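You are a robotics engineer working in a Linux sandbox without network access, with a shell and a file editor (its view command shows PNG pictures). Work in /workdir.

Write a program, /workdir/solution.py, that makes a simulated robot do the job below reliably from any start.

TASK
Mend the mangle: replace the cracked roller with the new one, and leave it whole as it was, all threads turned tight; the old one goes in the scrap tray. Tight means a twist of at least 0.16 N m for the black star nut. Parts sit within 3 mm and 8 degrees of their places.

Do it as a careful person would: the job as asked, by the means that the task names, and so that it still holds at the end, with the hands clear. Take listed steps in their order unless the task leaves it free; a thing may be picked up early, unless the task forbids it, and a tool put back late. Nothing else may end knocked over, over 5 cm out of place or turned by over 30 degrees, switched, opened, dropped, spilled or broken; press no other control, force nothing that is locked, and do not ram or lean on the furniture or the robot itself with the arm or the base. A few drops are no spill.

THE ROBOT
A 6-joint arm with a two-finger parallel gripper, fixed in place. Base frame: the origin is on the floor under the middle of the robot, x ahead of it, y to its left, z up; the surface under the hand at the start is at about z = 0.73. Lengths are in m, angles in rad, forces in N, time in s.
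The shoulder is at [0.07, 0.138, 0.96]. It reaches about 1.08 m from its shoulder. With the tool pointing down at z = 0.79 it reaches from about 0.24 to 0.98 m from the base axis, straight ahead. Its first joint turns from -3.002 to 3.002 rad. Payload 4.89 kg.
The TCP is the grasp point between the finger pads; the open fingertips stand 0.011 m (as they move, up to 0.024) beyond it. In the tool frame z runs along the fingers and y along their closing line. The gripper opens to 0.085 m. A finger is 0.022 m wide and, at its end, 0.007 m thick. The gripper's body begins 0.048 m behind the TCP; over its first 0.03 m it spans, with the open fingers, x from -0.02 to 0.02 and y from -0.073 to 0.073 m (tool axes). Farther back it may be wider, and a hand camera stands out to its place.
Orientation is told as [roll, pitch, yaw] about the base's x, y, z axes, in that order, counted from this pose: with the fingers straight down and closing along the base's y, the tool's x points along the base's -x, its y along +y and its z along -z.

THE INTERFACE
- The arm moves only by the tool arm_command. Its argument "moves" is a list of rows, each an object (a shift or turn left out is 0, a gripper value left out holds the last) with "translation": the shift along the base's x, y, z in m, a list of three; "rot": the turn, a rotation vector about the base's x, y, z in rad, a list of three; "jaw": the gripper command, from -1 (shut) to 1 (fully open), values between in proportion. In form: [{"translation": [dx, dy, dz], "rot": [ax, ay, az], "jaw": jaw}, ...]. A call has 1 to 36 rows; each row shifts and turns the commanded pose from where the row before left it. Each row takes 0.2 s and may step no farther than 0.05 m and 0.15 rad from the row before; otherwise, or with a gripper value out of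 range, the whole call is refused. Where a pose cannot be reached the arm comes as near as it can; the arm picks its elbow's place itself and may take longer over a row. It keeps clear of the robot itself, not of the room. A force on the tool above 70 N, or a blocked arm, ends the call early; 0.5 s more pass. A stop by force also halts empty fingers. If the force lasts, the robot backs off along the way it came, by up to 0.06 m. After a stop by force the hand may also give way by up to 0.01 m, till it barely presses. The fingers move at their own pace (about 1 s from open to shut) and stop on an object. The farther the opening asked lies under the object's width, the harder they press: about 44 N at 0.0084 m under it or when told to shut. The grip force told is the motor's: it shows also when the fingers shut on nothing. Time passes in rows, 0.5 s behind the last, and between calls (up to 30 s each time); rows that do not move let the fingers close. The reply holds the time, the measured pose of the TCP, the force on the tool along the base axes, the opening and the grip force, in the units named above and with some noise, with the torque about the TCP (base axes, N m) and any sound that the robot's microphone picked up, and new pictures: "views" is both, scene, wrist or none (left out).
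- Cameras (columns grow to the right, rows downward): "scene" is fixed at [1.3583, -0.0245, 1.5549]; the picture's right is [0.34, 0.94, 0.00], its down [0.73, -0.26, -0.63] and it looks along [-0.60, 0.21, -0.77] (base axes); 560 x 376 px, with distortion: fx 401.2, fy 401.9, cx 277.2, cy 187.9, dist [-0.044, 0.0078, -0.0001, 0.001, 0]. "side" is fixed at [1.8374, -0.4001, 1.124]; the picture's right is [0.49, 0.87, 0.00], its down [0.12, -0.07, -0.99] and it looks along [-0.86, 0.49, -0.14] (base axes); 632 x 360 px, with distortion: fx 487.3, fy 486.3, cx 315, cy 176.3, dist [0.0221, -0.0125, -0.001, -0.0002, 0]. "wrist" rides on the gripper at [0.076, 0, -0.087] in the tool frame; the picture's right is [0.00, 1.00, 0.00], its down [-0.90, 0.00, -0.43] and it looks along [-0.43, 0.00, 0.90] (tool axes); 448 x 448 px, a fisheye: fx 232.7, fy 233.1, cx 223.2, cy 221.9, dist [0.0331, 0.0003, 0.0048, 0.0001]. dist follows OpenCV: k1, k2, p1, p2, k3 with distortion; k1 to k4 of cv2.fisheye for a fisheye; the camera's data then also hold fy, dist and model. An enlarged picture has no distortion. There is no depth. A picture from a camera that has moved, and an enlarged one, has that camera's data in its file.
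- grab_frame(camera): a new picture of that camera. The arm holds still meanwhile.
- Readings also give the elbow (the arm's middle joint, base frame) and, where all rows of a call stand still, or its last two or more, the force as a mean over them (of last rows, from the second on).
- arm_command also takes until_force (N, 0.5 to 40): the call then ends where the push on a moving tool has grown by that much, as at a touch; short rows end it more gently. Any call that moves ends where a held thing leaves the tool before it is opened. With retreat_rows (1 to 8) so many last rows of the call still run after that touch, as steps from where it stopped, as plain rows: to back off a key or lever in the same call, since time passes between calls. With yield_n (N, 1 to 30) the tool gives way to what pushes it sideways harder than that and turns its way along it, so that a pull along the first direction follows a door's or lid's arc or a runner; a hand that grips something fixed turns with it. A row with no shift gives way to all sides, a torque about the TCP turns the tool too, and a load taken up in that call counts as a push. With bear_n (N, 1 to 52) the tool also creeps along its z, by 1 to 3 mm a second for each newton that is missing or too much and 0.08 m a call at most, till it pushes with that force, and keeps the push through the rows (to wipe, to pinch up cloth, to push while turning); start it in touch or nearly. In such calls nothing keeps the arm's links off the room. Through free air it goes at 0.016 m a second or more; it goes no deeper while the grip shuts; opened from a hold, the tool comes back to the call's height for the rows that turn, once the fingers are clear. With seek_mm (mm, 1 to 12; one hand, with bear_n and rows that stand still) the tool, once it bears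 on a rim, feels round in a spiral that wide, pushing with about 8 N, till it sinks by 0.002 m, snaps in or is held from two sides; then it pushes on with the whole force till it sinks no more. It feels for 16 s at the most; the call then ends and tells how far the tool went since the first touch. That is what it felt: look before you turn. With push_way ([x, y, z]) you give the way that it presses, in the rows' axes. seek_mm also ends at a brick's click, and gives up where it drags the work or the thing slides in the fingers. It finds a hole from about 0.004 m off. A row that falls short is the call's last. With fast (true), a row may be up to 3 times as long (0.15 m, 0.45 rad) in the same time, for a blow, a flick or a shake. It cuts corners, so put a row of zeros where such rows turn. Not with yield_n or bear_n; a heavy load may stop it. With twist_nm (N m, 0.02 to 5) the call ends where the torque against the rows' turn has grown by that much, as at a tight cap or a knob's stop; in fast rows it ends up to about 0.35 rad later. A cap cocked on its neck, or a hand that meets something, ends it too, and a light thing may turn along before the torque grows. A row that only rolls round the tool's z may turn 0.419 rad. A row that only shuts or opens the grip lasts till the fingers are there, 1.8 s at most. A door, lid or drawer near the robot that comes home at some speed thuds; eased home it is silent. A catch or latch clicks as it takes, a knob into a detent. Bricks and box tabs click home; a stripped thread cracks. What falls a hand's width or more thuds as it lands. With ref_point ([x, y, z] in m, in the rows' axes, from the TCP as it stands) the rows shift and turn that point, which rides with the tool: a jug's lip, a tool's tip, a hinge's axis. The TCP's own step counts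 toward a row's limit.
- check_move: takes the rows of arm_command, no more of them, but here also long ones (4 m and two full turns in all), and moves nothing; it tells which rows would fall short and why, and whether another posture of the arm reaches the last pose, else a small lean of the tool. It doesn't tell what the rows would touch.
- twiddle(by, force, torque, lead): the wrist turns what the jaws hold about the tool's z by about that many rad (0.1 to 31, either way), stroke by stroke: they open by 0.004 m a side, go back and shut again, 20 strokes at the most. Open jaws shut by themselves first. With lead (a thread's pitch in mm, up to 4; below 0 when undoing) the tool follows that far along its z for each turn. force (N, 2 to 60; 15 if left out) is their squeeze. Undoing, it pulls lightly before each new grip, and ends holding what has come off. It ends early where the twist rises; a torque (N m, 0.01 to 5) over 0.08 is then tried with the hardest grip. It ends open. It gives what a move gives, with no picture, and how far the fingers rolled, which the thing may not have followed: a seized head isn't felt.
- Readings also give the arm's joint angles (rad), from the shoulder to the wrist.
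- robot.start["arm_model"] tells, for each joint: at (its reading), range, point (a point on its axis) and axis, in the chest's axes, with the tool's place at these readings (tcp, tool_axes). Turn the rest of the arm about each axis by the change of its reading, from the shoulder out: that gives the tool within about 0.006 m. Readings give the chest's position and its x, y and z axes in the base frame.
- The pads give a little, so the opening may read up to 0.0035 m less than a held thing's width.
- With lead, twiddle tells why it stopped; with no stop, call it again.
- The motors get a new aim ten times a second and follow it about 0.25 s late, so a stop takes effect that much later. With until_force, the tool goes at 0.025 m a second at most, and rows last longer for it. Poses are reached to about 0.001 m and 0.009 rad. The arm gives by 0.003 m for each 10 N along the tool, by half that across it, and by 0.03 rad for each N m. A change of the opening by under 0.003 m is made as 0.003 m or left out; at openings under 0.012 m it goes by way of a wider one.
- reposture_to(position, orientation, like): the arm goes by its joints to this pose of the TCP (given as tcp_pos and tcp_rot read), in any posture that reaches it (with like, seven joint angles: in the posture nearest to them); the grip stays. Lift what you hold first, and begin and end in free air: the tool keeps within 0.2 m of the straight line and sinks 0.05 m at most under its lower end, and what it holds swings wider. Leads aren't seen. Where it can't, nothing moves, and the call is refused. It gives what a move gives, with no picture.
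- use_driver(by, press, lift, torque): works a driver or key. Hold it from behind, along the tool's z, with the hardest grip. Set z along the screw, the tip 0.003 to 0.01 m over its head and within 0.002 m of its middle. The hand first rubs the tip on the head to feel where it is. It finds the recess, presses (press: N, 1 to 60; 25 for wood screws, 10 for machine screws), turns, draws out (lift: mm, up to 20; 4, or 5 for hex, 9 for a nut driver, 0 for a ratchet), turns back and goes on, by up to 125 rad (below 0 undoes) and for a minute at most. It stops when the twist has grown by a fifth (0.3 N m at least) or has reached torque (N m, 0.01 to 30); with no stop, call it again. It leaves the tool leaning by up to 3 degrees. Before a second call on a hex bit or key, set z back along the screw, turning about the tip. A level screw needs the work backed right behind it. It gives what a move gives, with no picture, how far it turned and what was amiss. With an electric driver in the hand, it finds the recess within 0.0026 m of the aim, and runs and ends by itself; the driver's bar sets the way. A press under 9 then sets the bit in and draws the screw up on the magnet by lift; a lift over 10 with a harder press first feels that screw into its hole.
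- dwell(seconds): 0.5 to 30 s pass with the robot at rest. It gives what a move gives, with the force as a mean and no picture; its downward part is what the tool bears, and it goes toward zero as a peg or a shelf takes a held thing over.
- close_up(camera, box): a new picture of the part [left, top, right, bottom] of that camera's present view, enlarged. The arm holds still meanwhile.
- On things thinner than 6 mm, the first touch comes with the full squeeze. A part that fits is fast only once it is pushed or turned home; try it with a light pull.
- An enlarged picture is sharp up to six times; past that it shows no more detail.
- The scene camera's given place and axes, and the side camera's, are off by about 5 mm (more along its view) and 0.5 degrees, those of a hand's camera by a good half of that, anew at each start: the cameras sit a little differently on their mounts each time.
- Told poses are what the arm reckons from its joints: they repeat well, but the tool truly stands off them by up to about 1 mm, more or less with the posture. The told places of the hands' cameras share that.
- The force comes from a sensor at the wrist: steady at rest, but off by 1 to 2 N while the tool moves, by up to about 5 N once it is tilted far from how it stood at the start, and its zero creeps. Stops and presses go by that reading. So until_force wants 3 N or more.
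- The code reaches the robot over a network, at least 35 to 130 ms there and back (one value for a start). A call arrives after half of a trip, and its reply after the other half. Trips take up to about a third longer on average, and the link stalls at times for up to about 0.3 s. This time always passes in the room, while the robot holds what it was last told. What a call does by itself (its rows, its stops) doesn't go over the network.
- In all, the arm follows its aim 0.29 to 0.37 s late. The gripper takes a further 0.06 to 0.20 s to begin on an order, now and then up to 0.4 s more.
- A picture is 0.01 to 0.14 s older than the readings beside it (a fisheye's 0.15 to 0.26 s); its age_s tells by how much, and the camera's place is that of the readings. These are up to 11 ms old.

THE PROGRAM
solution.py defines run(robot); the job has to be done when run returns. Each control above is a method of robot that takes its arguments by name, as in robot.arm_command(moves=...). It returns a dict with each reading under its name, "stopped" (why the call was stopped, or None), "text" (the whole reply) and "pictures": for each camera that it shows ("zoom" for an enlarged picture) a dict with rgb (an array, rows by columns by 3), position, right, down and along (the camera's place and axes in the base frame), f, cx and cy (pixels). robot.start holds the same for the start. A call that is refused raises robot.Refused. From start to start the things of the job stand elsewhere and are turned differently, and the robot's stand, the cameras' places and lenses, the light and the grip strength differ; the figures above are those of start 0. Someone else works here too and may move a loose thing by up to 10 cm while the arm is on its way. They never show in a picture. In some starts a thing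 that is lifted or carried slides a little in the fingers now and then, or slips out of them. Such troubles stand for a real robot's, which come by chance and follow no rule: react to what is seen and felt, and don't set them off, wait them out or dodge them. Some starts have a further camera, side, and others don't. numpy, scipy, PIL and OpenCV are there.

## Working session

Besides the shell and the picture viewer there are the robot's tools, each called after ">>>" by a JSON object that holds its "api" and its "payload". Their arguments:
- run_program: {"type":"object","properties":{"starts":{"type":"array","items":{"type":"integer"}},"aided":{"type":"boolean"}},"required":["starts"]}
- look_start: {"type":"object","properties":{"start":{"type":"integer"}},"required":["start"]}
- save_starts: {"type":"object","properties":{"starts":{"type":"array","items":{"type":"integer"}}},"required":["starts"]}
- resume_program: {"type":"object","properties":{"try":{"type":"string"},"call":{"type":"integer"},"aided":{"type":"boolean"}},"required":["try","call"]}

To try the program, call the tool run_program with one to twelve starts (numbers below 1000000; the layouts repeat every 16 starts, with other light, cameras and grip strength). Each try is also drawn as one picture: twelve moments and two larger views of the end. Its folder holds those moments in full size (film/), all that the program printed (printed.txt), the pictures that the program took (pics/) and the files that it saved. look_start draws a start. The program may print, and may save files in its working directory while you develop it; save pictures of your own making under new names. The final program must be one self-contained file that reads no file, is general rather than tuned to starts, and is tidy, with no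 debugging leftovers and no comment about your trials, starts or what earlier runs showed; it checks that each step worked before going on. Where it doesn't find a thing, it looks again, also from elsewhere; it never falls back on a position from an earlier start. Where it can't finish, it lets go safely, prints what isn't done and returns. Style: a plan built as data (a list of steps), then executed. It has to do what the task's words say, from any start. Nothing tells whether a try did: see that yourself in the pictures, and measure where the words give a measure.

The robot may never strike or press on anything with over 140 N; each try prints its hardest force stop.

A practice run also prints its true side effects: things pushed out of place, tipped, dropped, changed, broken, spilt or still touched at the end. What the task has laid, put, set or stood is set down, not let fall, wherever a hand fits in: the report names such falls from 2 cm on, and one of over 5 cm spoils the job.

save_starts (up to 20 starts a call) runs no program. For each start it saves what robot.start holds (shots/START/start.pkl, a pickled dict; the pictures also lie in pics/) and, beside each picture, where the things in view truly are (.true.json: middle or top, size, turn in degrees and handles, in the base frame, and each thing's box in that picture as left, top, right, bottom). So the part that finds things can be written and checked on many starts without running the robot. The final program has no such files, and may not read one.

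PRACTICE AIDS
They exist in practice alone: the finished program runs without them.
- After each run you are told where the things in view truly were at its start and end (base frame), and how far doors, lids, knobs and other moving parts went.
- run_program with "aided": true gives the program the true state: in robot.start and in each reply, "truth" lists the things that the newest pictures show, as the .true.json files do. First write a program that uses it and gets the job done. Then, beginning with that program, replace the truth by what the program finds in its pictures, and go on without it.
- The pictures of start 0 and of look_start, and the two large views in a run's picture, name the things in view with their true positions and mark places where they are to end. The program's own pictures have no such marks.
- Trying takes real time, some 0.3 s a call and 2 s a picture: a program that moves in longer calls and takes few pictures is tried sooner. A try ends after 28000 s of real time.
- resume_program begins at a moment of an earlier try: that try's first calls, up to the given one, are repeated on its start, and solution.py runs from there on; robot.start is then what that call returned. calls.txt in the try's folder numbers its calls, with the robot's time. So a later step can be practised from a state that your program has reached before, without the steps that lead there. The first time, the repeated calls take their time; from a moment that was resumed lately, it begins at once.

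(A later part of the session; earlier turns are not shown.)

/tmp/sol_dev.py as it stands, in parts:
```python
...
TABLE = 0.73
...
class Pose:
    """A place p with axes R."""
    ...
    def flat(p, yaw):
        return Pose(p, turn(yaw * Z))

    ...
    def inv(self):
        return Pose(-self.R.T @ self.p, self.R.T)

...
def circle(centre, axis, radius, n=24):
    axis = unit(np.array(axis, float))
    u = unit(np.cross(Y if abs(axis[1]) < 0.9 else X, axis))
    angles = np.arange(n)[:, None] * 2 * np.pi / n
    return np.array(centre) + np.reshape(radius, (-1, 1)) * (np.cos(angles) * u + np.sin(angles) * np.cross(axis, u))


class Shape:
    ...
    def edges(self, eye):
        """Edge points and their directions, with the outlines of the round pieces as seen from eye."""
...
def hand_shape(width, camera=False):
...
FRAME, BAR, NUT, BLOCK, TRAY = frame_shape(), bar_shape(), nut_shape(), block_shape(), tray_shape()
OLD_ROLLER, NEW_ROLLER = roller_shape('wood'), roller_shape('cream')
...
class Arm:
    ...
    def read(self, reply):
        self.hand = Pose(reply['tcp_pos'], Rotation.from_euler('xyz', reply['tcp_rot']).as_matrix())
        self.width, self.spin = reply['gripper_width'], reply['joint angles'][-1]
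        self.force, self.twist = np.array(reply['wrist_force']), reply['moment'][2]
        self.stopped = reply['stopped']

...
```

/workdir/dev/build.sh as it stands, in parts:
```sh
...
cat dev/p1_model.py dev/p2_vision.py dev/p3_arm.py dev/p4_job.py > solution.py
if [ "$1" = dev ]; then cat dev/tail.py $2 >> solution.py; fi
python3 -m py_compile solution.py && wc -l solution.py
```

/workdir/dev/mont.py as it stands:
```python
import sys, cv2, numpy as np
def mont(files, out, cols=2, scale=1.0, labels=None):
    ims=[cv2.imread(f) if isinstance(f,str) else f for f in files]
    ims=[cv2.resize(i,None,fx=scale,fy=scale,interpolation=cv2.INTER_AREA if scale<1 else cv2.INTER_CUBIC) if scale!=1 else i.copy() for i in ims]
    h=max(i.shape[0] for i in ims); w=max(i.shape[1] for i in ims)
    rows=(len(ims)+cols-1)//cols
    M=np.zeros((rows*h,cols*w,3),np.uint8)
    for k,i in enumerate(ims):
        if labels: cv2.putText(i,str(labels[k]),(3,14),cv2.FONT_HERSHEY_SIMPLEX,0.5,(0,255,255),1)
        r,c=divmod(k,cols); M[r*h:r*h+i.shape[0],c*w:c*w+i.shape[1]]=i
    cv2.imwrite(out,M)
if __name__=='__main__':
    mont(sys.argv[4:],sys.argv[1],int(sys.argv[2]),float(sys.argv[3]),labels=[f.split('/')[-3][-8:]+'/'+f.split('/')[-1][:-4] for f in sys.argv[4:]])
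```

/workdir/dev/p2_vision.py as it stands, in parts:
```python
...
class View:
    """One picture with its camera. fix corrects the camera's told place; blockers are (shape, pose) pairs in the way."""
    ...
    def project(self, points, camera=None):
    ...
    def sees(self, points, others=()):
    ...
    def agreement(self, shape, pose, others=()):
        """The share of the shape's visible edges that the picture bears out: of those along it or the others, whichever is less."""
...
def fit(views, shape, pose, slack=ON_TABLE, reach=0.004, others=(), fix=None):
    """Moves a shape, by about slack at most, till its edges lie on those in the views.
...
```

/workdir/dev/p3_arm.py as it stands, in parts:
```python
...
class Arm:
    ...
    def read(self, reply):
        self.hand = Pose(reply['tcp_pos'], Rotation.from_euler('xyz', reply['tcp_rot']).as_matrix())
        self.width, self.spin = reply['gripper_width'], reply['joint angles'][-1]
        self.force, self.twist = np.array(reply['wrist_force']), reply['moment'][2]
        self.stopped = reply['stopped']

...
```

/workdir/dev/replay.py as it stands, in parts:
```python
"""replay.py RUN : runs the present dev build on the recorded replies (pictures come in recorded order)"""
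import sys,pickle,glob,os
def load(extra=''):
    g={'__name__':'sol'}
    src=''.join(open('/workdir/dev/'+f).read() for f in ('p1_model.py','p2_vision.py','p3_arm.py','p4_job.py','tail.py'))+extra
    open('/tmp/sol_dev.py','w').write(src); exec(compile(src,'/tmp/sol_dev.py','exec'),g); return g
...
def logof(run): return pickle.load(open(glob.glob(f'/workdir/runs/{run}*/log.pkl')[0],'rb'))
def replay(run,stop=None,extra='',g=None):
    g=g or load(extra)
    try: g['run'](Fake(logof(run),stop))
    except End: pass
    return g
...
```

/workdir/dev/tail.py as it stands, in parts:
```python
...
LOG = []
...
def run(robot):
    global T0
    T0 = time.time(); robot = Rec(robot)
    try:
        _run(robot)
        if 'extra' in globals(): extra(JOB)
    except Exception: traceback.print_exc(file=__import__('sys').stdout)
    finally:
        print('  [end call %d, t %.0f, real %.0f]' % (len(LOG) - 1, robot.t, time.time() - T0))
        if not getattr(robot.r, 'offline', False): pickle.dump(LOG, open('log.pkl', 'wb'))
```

>>> {"api": "run_program", "payload": {"starts": [0,12,14,6], "aided": true}}

```text
start 0: the program ran to its end; ended at 84 s after 38 calls; force stops 0; side effects: none; picture: runs/009_start0/film.png
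truly, at the start (base frame, m): mangle middle [0.951, 0.149, 0.795], turned 20.0 degrees; new roller middle [0.885, 0.344, 0.757], turned 6.0 degrees; pressure block middle [0.84, 0.11, 0.813], turned 20.0 degrees; pressure block middle [1.019, 0.173, 0.812], turned 20.0 degrees; wooden spring bar middle [0.929, 0.142, 0.832], turned 20.0 degrees; black star nut middle [0.817, 0.102, 0.846], turned 20.0 degrees; black star nut middle [1.043, 0.182, 0.846], turned 20.0 degrees; cracked roller middle [0.93, 0.141, 0.79], turned 20.0 degrees; scrap tray top [0.557, 0.166, 0.734], turned 3.0 degrees; scrap tray middle [0.557, 0.166, 0.745], turned 3.0 degrees; airer winch crank middle [0.68, 0.499, 1.155], turned to 0.0 degrees (shut 0.0, open 1440.0)
truly, at the end (base frame, m): mangle middle [0.82, 0.06, 0.795], turned 19.0 degrees; new roller middle [0.885, 0.344, 0.757], turned 6.0 degrees; pressure block middle [0.709, 0.02, 0.813], turned 19.0 degrees; pressure block middle [0.888, 0.083, 0.812], turned 19.0 degrees; wooden spring bar middle [0.798, 0.052, 0.832], turned 19.0 degrees; black star nut middle [0.685, 0.013, 0.846], turned 19.0 degrees; black star nut middle [0.912, 0.092, 0.846], turned 19.0 degrees; cracked roller middle [0.797, 0.053, 0.79], turned 19.0 degrees; scrap tray top [0.557, 0.166, 0.734], turned 3.0 degrees; scrap tray middle [0.557, 0.166, 0.745], turned 3.0 degrees; roller cradle middle [0.885, 0.344, 0.739], turned 6.0 degrees
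truly, parts that move: airer winch crank turns from 0 (shut) to 1440 (open) degrees: 0 at the start, 0 to 0 on the way, 0 at the end
find the mangle
  [call 0, t 0, real 0]
    #3 spot mangle ok 0.67 0.23 0.07 [927.6 142.  730. ] y19.4 l[-0. -0.] ERR [-1.8  0.9 -0. ] yaw -0.6 tilt 0 1.0s
survey the table
  [call 3, t 7, real 10]
    #5 spot mangle ok 0.51 [928.3 140.4 730. ] y19.4 l[-0. -0.] ERR [-1.  -0.7 -0. ] yaw -0.6 tilt 0 0.1s
    #23 spot new roller ok 0.71 0.70 0.47 [885.  343.3 756.8] y6.1 l[-0.   0.4] ERR [ 0.  -0.7 -0.2] yaw 0.1 tilt 0 7.6s
    #23 spot scrap tray ok 0.35 0.30 0.25 [1072.7  544.8  730. ] y66.3 l[ 0. -0.] ERR [515.7 378.8 -15. ] yaw 63.3 tilt 0 2.0s
  fix [ 0.2 -0.2 -7.8 -3.2  1.7  2.7] [929.7 141.4 730. ] y19.6 l[0. 0.] ERR [ 0.3  0.3 -0. ] yaw -0.4 tilt 0
bring the mangle within reach
  [call 23, t 49, real 68]
    #26 spot mangle ok 0.66 [929.7 141.3 730. ] y19.6 l[0. 0.] ERR [ 0.3  0.2 -0. ] yaw -0.4 tilt 0 0.1s
    #26 spot spring bar ok 0.52 [930. 142. 832.] y19.4 l[ 0. -0.] ERR [ 1. -0.  0.] yaw -0.6 tilt 3 0.1s
    #28 spot mangle ok 0.73 [929.3 141.2 730. ] y19.6 l[0. 0.] ERR [-0.1  0.  -0. ] yaw -0.4 tilt 0 0.1s
    #28 spot spring bar ok 0.36 [927.3 141.2 831.9] y19.5 l[ 0.2 -0.6] ERR [-1.7 -0.8 -0.1] yaw -0.5 tilt 3 0.1s
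    #38 spot mangle ok 0.61 [797.9  51.9 730. ] y19.5 l[0. 0.] ERR [-0.4 -0.6  0. ] yaw 0.5 tilt 0 0.1s
The mangle is mended.
  [end call 38, t 84, real 127]

start 12: the program ran to its end; ended at 196 s after 95 calls; force stops 0; side effects: none; picture: runs/009_start12/film.png
truly, at the start (base frame, m): mangle middle [0.9, -0.066, 0.795], turned -13.0 degrees; new roller middle [0.912, 0.18, 0.757], turned 9.0 degrees; pressure block middle [0.785, -0.04, 0.813], turned -13.0 degrees; pressure block middle [0.97, -0.082, 0.812], turned -13.0 degrees; wooden spring bar middle [0.878, -0.06, 0.832], turned -13.0 degrees; black star nut middle [0.761, -0.035, 0.846], turned -13.0 degrees; black star nut middle [0.995, -0.088, 0.846], turned -13.0 degrees; cracked roller middle [0.878, -0.062, 0.79], turned -13.0 degrees; scrap tray top [0.542, 0.025, 0.734], turned -20.0 degrees; scrap tray middle [0.542, 0.025, 0.745], turned -20.0 degrees
truly, at the end (base frame, m): mangle middle [0.9, -0.066, 0.795], turned -13.0 degrees; new roller middle [0.912, 0.18, 0.757], turned 9.0 degrees; pressure block middle [0.785, -0.04, 0.813], turned -13.0 degrees; pressure block middle [0.97, -0.082, 0.812], turned -13.0 degrees; wooden spring bar middle [0.878, -0.06, 0.832], turned -13.0 degrees; black star nut middle [0.761, -0.035, 0.846], turned -13.0 degrees; black star nut middle [0.995, -0.088, 0.846], turned -13.0 degrees; cracked roller middle [0.878, -0.062, 0.79], turned -13.0 degrees; scrap tray top [0.542, 0.025, 0.734], turned -20.0 degrees; roller cradle middle [0.912, 0.18, 0.739], turned 9.0 degrees; mailer front wall middle [0.86, -0.11, 0.536], turned to -0.0 degrees (shut 90.0, open 0.0); scrap tray middle [0.542, 0.025, 0.745], turned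 -20.0 degrees
truly, parts that move: airer winch crank turns from 0 (shut) to 1440 (open) degrees: 0 at the start, 0 to 0 on the way, 0 at the end; mailer front wall turns from 90 (shut) to 0 (open) degrees: -0 at the start, -0 to -0 on the way, -0 at the end
find the mangle
  [call 0, t 0, real 0]
    #3 spot mangle ok 0.70 0.21 0.14 [880.9 -66.8 730. ] y-12.8 l[ 0. -0.] ERR [ 3.3 -5.9  0. ] yaw 0.2 tilt 0 0.9s
survey the table
  [call 3, t 7, real 10]
    #5 spot mangle ok 0.68 [880.7 -66.1 730. ] y-12.5 l[ 0. -0.] ERR [ 3.1 -5.3 -0. ] yaw 0.5 tilt 0 0.1s
  the views of the mangle do not agree
    #27 spot mangle MISSED 0.28 0.21 0.03 [879.4 -62.7 730. ] y-12.3 l[ 0. -0.] ERR [ 1.8 -1.8 -0. ] yaw 0.7 tilt 0 1.5s
    #29 spot mangle ok 0.57 0.28 0.15 [871.9 -63.1 730. ] y-12.6 l[0. 0.] ERR [-5.7 -2.3 -0. ] yaw 0.4 tilt 0 1.4s
    #31 spot mangle ok 0.58 [871.5 -62.9 730. ] y-12.6 l[0. 0.] ERR [-6.1 -2.1  0. ] yaw 0.4 tilt 0 0.1s
  the views of the mangle do not agree
    #52 spot mangle ok 0.65 0.21 0.03 [880.1 -54.3 730. ] y-13.2 l[0. 0.] ERR [ 2.5  6.5 -0. ] yaw -0.2 tilt 0 0.6s
    #54 spot mangle ok 0.64 [880.3 -54.  730. ] y-13.4 l[ 0. -0.] ERR [ 2.7  6.9 -0. ] yaw -0.4 tilt 0 0.1s
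  the views of the mangle do not agree
    #76 spot mangle ok 0.64 [880.1 -53.9 730. ] y-13.4 l[ 0. -0.] ERR [ 2.5  6.9 -0. ] yaw -0.4 tilt 0 0.1s
  the views of the mangle do not agree
  fix [0. 0. 0. 0. 0. 0.] [878.3 -54.6 730. ] y-12.7 l[ 0. -0.] ERR [ 0.7  6.2 -0. ] yaw 0.3 tilt 0
Not done: survey the table; bring the mangle within reach
  [end call 95, t 196, real 217]

start 14: the program ran to its end; ended at 47 s after 23 calls; force stops 0; side effects: none; picture: runs/009_start14/film.png
truly, at the start (base frame, m): mangle middle [0.476, -0.637, 0.795], turned -74.0 degrees; new roller middle [0.678, -0.54, 0.757], turned -82.0 degrees; pressure block middle [0.442, -0.524, 0.813], turned -74.0 degrees; pressure block middle [0.496, -0.706, 0.812], turned -74.0 degrees; wooden spring bar middle [0.47, -0.615, 0.832], turned -74.0 degrees; black star nut middle [0.435, -0.5, 0.846], turned -74.0 degrees; black star nut middle [0.503, -0.73, 0.846], turned -74.0 degrees; cracked roller middle [0.469, -0.615, 0.79], turned -74.0 degrees; scrap tray top [0.553, -0.214, 0.734], turned -105.0 degrees; scrap tray middle [0.553, -0.214, 0.745], turned -105.0 degrees
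truly, at the end (base frame, m): mangle middle [0.476, -0.637, 0.795], turned -74.0 degrees; new roller middle [0.678, -0.54, 0.757], turned -82.0 degrees; pressure block middle [0.442, -0.524, 0.813], turned -74.0 degrees; pressure block middle [0.496, -0.706, 0.812], turned -74.0 degrees; wooden spring bar middle [0.47, -0.615, 0.832], turned -74.0 degrees; black star nut middle [0.435, -0.5, 0.846], turned -74.0 degrees; black star nut middle [0.503, -0.73, 0.846], turned -74.0 degrees; cracked roller middle [0.469, -0.615, 0.79], turned -74.0 degrees; scrap tray top [0.553, -0.214, 0.734], turned -105.0 degrees; roller cradle middle [0.678, -0.54, 0.739], turned -82.0 degrees
find the mangle
  [call 0, t 0, real 0]
    #3 spot mangle ok 0.70 0.13 0.11 [ 469.4 -615.3  730. ] y-73.5 l[-0.  0.] ERR [-0.3 -0.4  0. ] yaw 0.5 tilt 0 1.0s
survey the table
  [call 3, t 5, real 9]
    #5 spot mangle ok 0.64 [ 468.8 -615.2  730. ] y-73.2 l[0. 0.] ERR [-0.9 -0.3  0. ] yaw 0.8 tilt 0 0.1s
    #23 spot new roller ok 0.63 0.52 0.33 [ 682.1 -539.6  756.8] y97.4 l[-0.1 -0. ] ERR [ 4.1  0.4 -0.2] yaw -0.6 tilt 0 8.2s
    #23 spot scrap tray ok 0.42 0.18 0.16 [ 964.3 -622.7  730. ] y1.0 l[0. 0.] (no truth) 2.8s
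  fix [-0.5  0.1  1.9 -5.1  0.2  0.9] [ 470.8 -614.5  730. ] y-73.3 l[ 0. -0.] ERR [1.1 0.4 0. ] yaw 0.7 tilt 0
bring the mangle within reach
  [call 23, t 47, real 67]
The mangle is mended.
  [end call 23, t 47, real 67]

start 6: the program ran to its end; ended at 48 s after 23 calls; force stops 0; side effects: none; picture: runs/009_start6/film.png
truly, at the start (base frame, m): mangle middle [0.498, 0.638, 0.795], turned 32.0 degrees; new roller middle [0.472, 0.83, 0.757], turned 3.0 degrees; pressure block middle [0.399, 0.575, 0.813], turned 32.0 degrees; pressure block middle [0.56, 0.676, 0.812], turned 32.0 degrees; wooden spring bar middle [0.479, 0.627, 0.832], turned 32.0 degrees; black star nut middle [0.378, 0.562, 0.846], turned 32.0 degrees; black star nut middle [0.581, 0.69, 0.846], turned 32.0 degrees; cracked roller middle [0.479, 0.625, 0.79], turned 32.0 degrees; scrap tray top [0.138, 0.714, 0.734], turned -20.0 degrees
truly, at the end (base frame, m): mangle middle [0.498, 0.638, 0.795], turned 32.0 degrees; new roller middle [0.472, 0.83, 0.757], turned 3.0 degrees; pressure block middle [0.399, 0.575, 0.813], turned 32.0 degrees; pressure block middle [0.56, 0.676, 0.812], turned 32.0 degrees; wooden spring bar middle [0.479, 0.627, 0.832], turned 32.0 degrees; black star nut middle [0.378, 0.562, 0.846], turned 32.0 degrees; black star nut middle [0.581, 0.69, 0.846], turned 32.0 degrees; cracked roller middle [0.479, 0.625, 0.79], turned 32.0 degrees; scrap tray top [0.138, 0.714, 0.734], turned -20.0 degrees; roller cradle middle [0.472, 0.83, 0.739], turned 3.0 degrees; mangle leaflet middle [0.495, 1.046, 0.863], turned -4.0 degrees; scrap tray middle [0.138, 0.714, 0.745], turned -20.0 degrees
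truly, parts that move: airer winch crank turns from 0 (shut) to 1440 (open) degrees: 0 at the start, 0 to 0 on the way, 0 at the end
find the mangle
  [call 0, t 0, real 0]
    #3 spot mangle ok 0.73 0.18 0.13 [477.2 625.6 730. ] y31.6 l[0. 0.] ERR [-1.2 -0.2  0. ] yaw -0.4 tilt 0 0.8s
survey the table
  [call 3, t 5, real 9]
    #5 spot mangle ok 0.69 [476.  624.9 730. ] y31.6 l[-0.  0.] ERR [-2.5 -0.9  0. ] yaw -0.4 tilt 0 0.1s
    #23 spot new roller ok 0.48 0.47 0.37 [471.7 827.6 745. ] y3.5 l[-0.  0.] ERR [ -0.3  -2.4 -12. ] yaw 0.5 tilt 0 9.1s
    #23 spot scrap tray ok 0.61 0.56 0.42 [149.6 709.9 730. ] y160.1 l[-0.  0.] ERR [ 11.6  -4.1 -15. ] yaw 0.1 tilt 0 2.4s
  fix [ 1.3  0.7  3.6 -1.7  5.6 -2.4] [479.3 626.1 730. ] y32.3 l[0. 0.] ERR [0.8 0.3 0. ] yaw 0.3 tilt 0
bring the mangle within reach
  [call 23, t 48, real 67]
The mangle is mended.
  [end call 23, t 48, real 67]
```

```bash
ls /workdir/runs
```

```text
002_start0
003_start5
004_start5
005_start5
006_start5
007_start5
008_start5
009_start0
009_start12
009_start14
009_start6
```

```bash
cd /workdir; cat > dev/dbg.py <<'E'
import sys; sys.path.insert(0,'/workdir/dev')
from replay import *
from mont import mont
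g=load(); globals().update({k:v for k,v in g.items() if k not in('run','__name__')})
def views_of(log,fix=np.zeros(6),lo=1,hi=10**9):
    out=[]
    for i,(n,k,r) in enumerate(log):
        if lo<=i<=hi and r.get('pictures',{}).get('wrist') is not None and 'tcp_pos' in r:
            H=Pose(r['tcp_pos'],Rotation.from_euler('xyz',r['tcp_rot']).as_matrix())
            v=View(r['pictures']['wrist'],fix,[(hand_shape(r['gripper_width']),H)]); v.H=H; v.i=i; v.raw=r['pictures']['wrist']['rgb']; v.truth=r.get('truth'); v.r=r; out.append(v)
    return out
def draw(v,items,sc=2,crop=None):
    im=cv2.resize(np.ascontiguousarray(v.raw[:,:,::-1]),None,fx=sc,fy=sc,interpolation=cv2.INTER_CUBIC); U=[]
    for sh,p in items:
        pts,_=sh.edges(p.inv()(v.camera.p)); w=p(pts); k=v.sees(w,items)
        for u in v.project(w[k]): U.append(u); cv2.circle(im,tuple(np.round((u+0.5)*sc-0.5).astype(int)),1 if sc>1.5 else 0,(0,0,255),-1)
    if crop:
        c=np.clip((v.project(items[0][1].p)*sc).astype(int),crop//2,448*sc-crop//2).astype(int); im=im[c[1]-crop//2:c[1]+crop//2,c[0]-crop//2:c[0]+crop//2]
    return im
RID=[(BAR,Pose([0,0,.102])),(OLD_ROLLER,Pose([0,0,.06]))]+[(NUT,Pose([e*.12,0,.116])) for e in (-1,1)]+[(BLOCK,Pose([e*.095,0,.0826])) for e in (-1,1)]
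def truth(v,name): return [t for t in (v.truth or []) if t['name']==name and 'centre' in t]
def true_frame(v):
    t=truth(v,'mangle')[0]; y=np.radians(t['yaw']); return Pose.flat([t['centre'][0]-0.023*np.cos(y),t['centre'][1]-0.023*np.sin(y),TABLE],y)
E
cat > dev/t4.py <<'E'
from dbg import *
for run in ('009_start0','009_start12','009_start14','009_start6'):
    log=logof(run); vs=views_of(log,lo=6,hi=23); T=true_frame(vs[0]); p=T+[0.003,-0.005,0]; fix=np.zeros(6)
    print(run,{k:v for k,v in log[0][2]['pictures']['wrist'].items() if k in('f','cx','cy','dist')})
    for reach in (0.012,0.008,0.004,0.002):
        p,fix=fit(vs,FRAME,p,reach=reach,others=RID,fix=fix)
        print('  ',reach,(p.p-T.p)*1000,fix*1000,' '.join('%.2f'%v.agreement(FRAME,p,[(s,p*q) for s,q in RID]) for v in vs))
    if run.endswith('12'): mont([draw(v,[(FRAME,p)]+[(s,p*q) for s,q in RID],1.2) for v in vs],'dev/m.png',3,1)
E
python3 dev/t4.py
```

```text
Traceback (most recent call last):
  File "/workdir/dev/t4.py", line 3, in <module>
    log=logof(run); vs=views_of(log,lo=6,hi=23); T=true_frame(vs[0]); p=T+[0.003,-0.005,0]; fix=np.zeros(6)
  File "/workdir/dev/replay.py", line 20, in logof
    def logof(run): return pickle.load(open(glob.glob(f'/workdir/runs/{run}*/log.pkl')[0],'rb'))
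                                            ~~~~~~~~~~~~~~~~~~~~~~~~~~~~~~~~~~~~~~~~~~^^^
IndexError: list index out of range
```

View /workdir/dev/m.png

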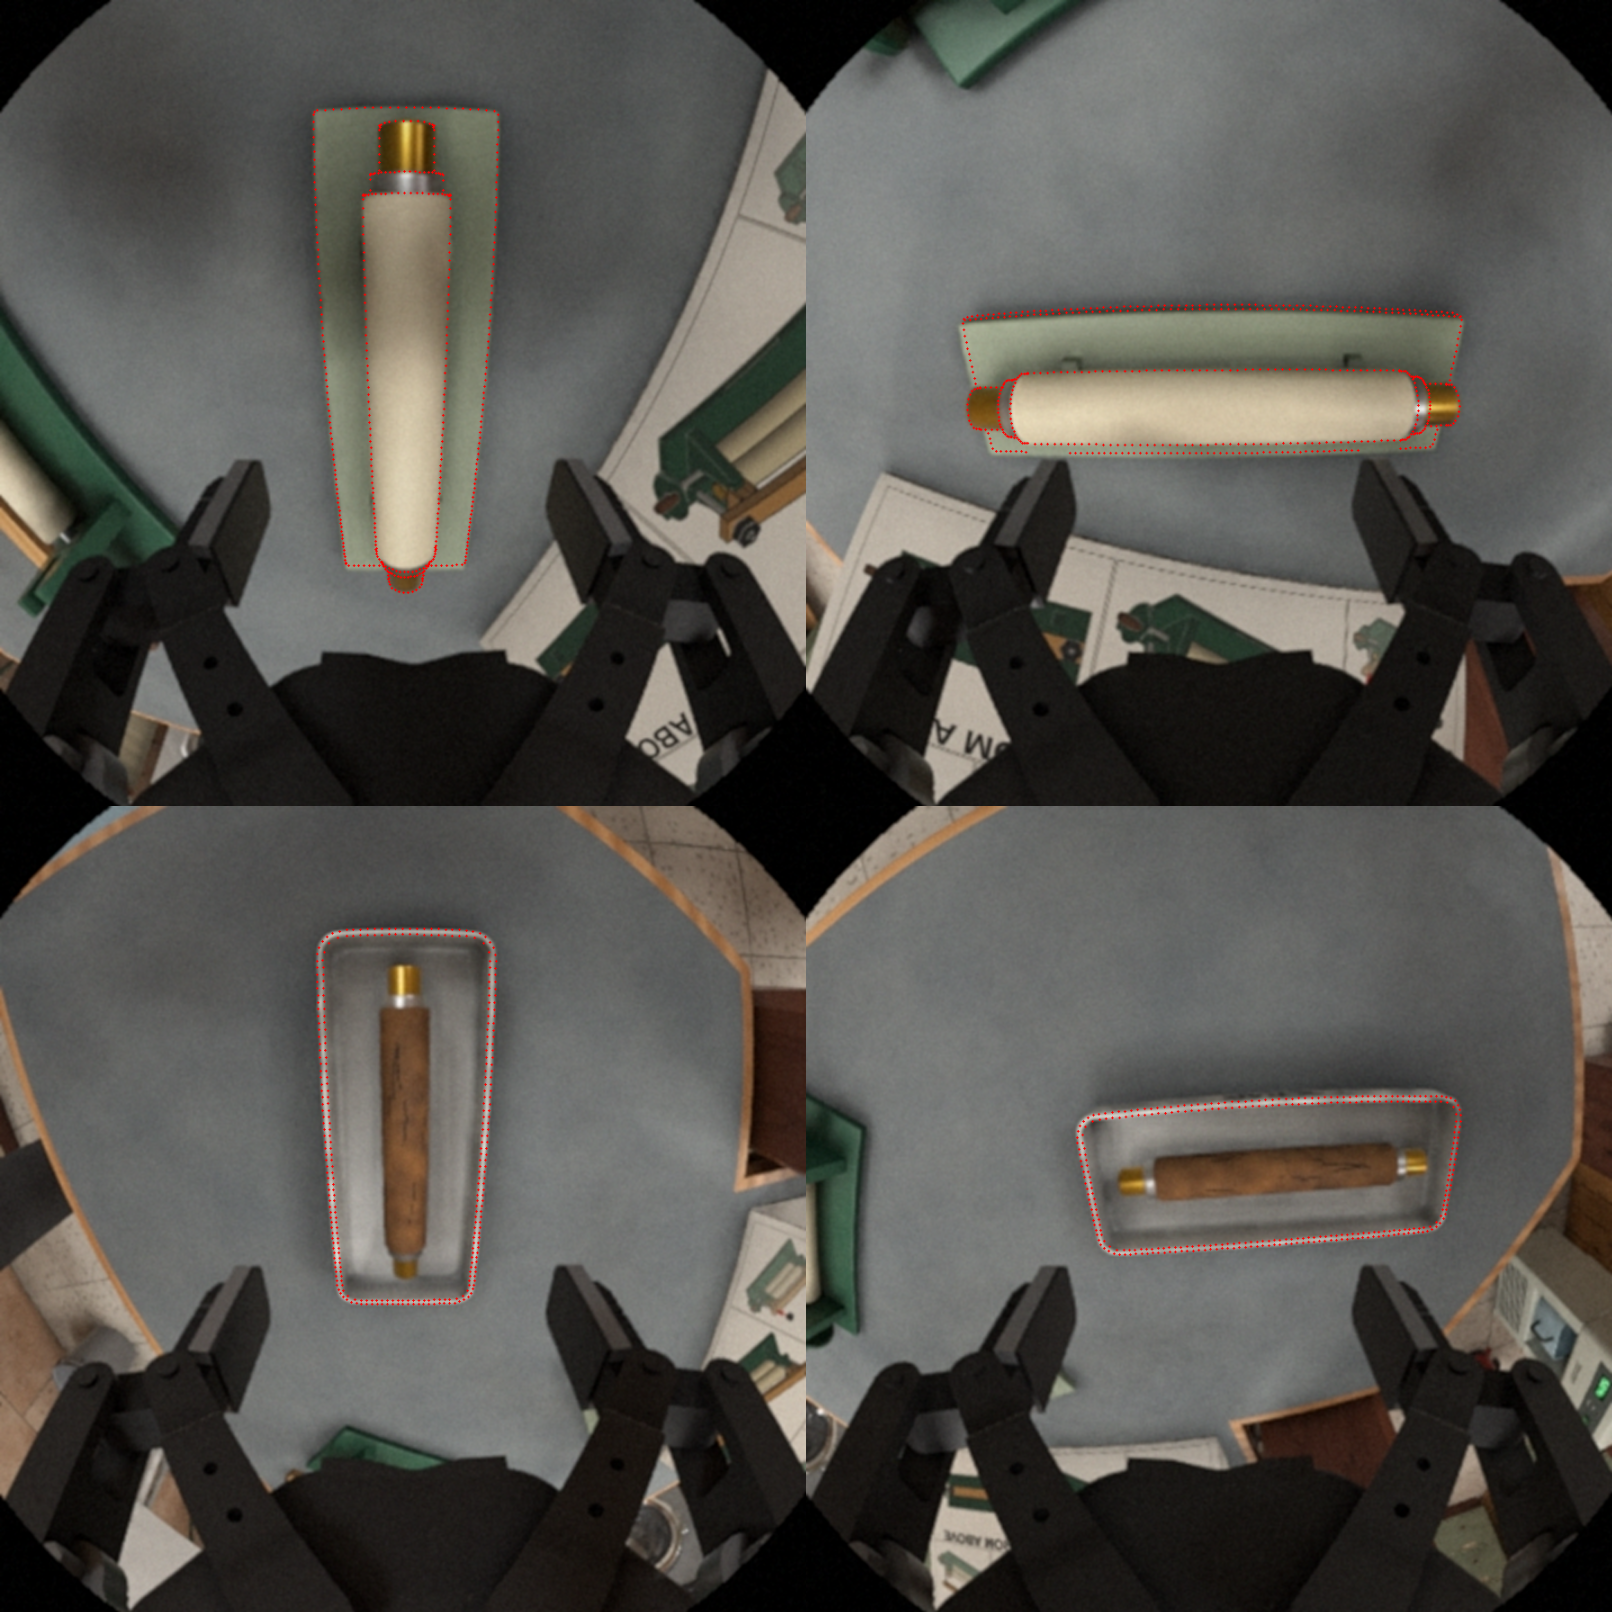

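```bash
cd /workdir; for d in runs/009_*; do echo $d; ls -la $d | tail -n +4; done; ls runs/009_start12/pics | head -8
```

```text
runs/009_start0
-rw-r--r--  1 agent agent     823 Jan  1  1970 calls.txt
drwxr-xr-x  2 agent agent    4096 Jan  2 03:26 film
-rw-r--r--  1 agent agent 1381618 Jan  1  1970 film.png
drwxr-xr-x  2 agent agent    4096 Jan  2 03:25 pics
-rw-r--r--  1 agent agent    1305 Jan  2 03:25 printed.txt
-rw-r--r--  1 agent agent   58521 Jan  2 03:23 solution.py
runs/009_start12
-rw-r--r--  1 agent agent    2124 Jan  1  1970 calls.txt
drwxr-xr-x  2 agent agent    4096 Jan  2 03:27 film
-rw-r--r--  1 agent agent 1479928 Jan  1  1970 film.png
drwxr-xr-x  2 agent agent    4096 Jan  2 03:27 pics
-rw-r--r--  1 agent agent    1324 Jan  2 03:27 printed.txt
-rw-r--r--  1 agent agent   58521 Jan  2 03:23 solution.py
runs/009_start14
-rw-r--r--  1 agent agent     492 Jan  1  1970 calls.txt
drwxr-xr-x  2 agent agent    4096 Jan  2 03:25 film
-rw-r--r--  1 agent agent 1458441 Jan  1  1970 film.png
drwxr-xr-x  2 agent agent    4096 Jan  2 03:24 pics
-rw-r--r--  1 agent agent     750 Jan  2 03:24 printed.txt
-rw-r--r--  1 agent agent   58521 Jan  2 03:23 solution.py
runs/009_start6
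-rw-r--r--  1 agent agent     492 Jan  1  1970 calls.txt
drwxr-xr-x  2 agent agent    4096 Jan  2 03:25 film
-rw-r--r--  1 agent agent 1332428 Jan  1  1970 film.png
drwxr-xr-x  2 agent agent    4096 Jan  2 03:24 pics
-rw-r--r--  1 agent agent     763 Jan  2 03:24 printed.txt
-rw-r--r--  1 agent agent   58521 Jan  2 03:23 solution.py
000_scene.json
000_scene.png
000_side.json
000_side.png
000_wrist.json
000_wrist.png
004_wrist.json
004_wrist.png
```

```bash
cd /workdir; python3 - <<'E'
s=open('dev/tail.py').read()
s=s.replace("pickle.dump(LOG, open('log.pkl', 'wb'))","pickle.dump([(n, k, {**{a: b for a, b in r.items() if a != 'text'}, 'pictures': {c: {a: b for a, b in p.items() if a != 'rgb'} for c, p in r.get('pictures', {}).items()}}) for n, k, r in LOG], open('log.pkl', 'wb'))")
open('dev/tail.py','w').write(s)
s=open('dev/replay.py').read()
s=s.replace("def logof(run): return pickle.load(open(glob.glob(f'/workdir/runs/{run}*/log.pkl')[0],'rb'))",'''def logof(run):
    import cv2
    d='/workdir/runs/'+run; log=pickle.load(open(d+'/log.pkl','rb')); files=sorted(glob.glob(d+'/pics/*.png'),key=lambda f:int(os.path.basename(f).split('_')[0]))
    by={}
    for f in files: by.setdefault(os.path.basename(f)[:-4].split('_')[1],[]).append(f)
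    for n,k,r in log:
        for c,p in r.get('pictures',{}).items(): p['rgb']=cv2.imread(by[c].pop(0))[:,:,::-1]
    return log''')
open('dev/replay.py','w').write(s)
E
cat >> dev/dbg.py <<'E'
import json
def pic_views(run,fix=np.zeros(6),w=0.085):
    out=[]; fs=sorted(glob.glob(f'/workdir/runs/{run}/pics/*_wrist.json'))
    for f in fs:
        p=json.load(open(f)); p['rgb']=cv2.imread(f[:-4]+'png')[:,:,::-1]; v=View(p,fix)
        if not out: st=pickle.load(open('/workdir/shots/%d/start.pkl'%(int(run.split('start')[1])%16),'rb')); M=v.told.inv()*Pose(st['tcp_pos'],Rotation.from_euler('xyz',st['tcp_rot']).as_matrix())
        v.H=v.told*M; v.blockers=[(hand_shape(w),v.H)]; v.raw=p['rgb']; v.i=int(os.path.basename(f)[:3])-1; out.append(v)
    return out
E
cat > dev/t4.py <<'E'
from dbg import *
for run,T in (('009_start0',(.9294,.1411,19.6)),('009_start12',(.8776,-.0608,-13)),('009_start14',(.4697,-.615,-73.6)),('009_start6',(.4785,.626,32))):
    vs=[v for v in pic_views(run) if 6<=v.i<=23]; T=Pose.flat([T[0],T[1],TABLE],np.radians(T[2])); p=T+[0.003,-0.005,0]; fix=np.zeros(6)
    print(run,vs[0].focal,vs[0].centre,vs[0].dist)
    for reach in (0.012,0.008,0.004,0.002):
        p,fix=fit(vs,FRAME,p,reach=reach,others=RID,fix=fix)
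        print('  ',reach,(p.p-T.p)*1000,fix*1000,' '.join('%.2f'%v.agreement(FRAME,p,[(s,p*q) for s,q in RID]) for v in vs))
    if run.endswith('12'): mont([draw(v,[(FRAME,p)]+[(s,p*q) for s,q in RID],1.2) for v in vs],'dev/m.png',3,1)
E
python3 dev/t4.py
```

```text
009_start0 [232.7 233.1] [223.2 221.9] [0.0331, 0.0003, 0.0048, 0.0001]
   0.012 [ 0.3  0.4 -0. ] [ 0.2  0.2 -7.9 -2.1  1.6  2.6] 0.73 0.73 0.80 0.76 0.72 0.70 0.72
   0.008 [ 0.3  0.4 -0. ] [ 0.2  0.3 -7.9 -2.   1.6  2.7] 0.73 0.72 0.80 0.76 0.72 0.70 0.72
   0.004 [ 0.3  0.4 -0. ] [ 0.2  0.2 -7.9 -2.1  1.6  2.7] 0.73 0.72 0.81 0.76 0.73 0.70 0.73
   0.002 [ 0.3  0.4 -0. ] [ 0.2  0.2 -7.9 -2.1  1.6  2.6] 0.73 0.72 0.80 0.76 0.73 0.70 0.72
009_start12 [232.7 233.1] [223.2 221.9] [0.0331, 0.0003, 0.0048, 0.0001]
   0.012 [ 0.2  0.5 -0. ] [ 2.5  3.3  1.1 -5.   5.6 -1.4] 0.57 0.66 0.64 0.71 0.69 0.60 0.63
   0.008 [ 0.2  0.5 -0. ] [ 2.5  3.3  1.1 -5.   5.7 -1.3] 0.57 0.65 0.64 0.71 0.68 0.60 0.63
   0.004 [ 0.2  0.5 -0. ] [ 2.5  3.3  1.1 -4.9  5.6 -1.4] 0.57 0.66 0.64 0.71 0.68 0.60 0.63
   0.002 [ 0.2  0.5 -0. ] [ 2.5  3.3  1.1 -5.   5.6 -1.3] 0.57 0.66 0.64 0.71 0.69 0.60 0.63
009_start14 [232.7 233.1] [223.2 221.9] [0.0331, 0.0003, 0.0048, 0.0001]
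   0.012 [0.9 0.5 0. ] [-0.4 -0.   1.8 -5.2 -0.2  1.2] 0.59 0.61 0.71 0.70 0.71 0.68 0.66
   0.008 [0.9 0.5 0. ] [-0.4 -0.   1.8 -5.3 -0.2  1.2] 0.58 0.61 0.72 0.70 0.71 0.68 0.66
   0.004 [0.9 0.5 0. ] [-0.4 -0.   1.8 -5.3 -0.2  1.2] 0.58 0.61 0.72 0.70 0.71 0.68 0.66
   0.002 [1.  0.5 0. ] [-0.4 -0.   1.8 -5.3 -0.2  1.2] 0.58 0.61 0.71 0.70 0.71 0.68 0.66
009_start6 [232.7 233.1] [223.2 221.9] [0.0331, 0.0003, 0.0048, 0.0001]
   0.012 [ 0.8 -0.1  0. ] [ 1.3  0.8  3.5 -1.   5.6 -2.1] 0.71 0.69 0.69 0.80 0.80 0.75 0.75
   0.008 [ 0.8 -0.1  0. ] [ 1.3  0.8  3.5 -1.1  5.5 -2. ] 0.71 0.68 0.69 0.79 0.80 0.74 0.75
   0.004 [ 0.8 -0.1  0. ] [ 1.3  0.7  3.5 -1.3  5.5 -1.9] 0.70 0.68 0.70 0.80 0.79 0.75 0.75
   0.002 [ 0.8 -0.1  0. ] [ 1.3  0.7  3.5 -1.4  5.6 -2. ] 0.70 0.68 0.70 0.80 0.80 0.74 0.75
```

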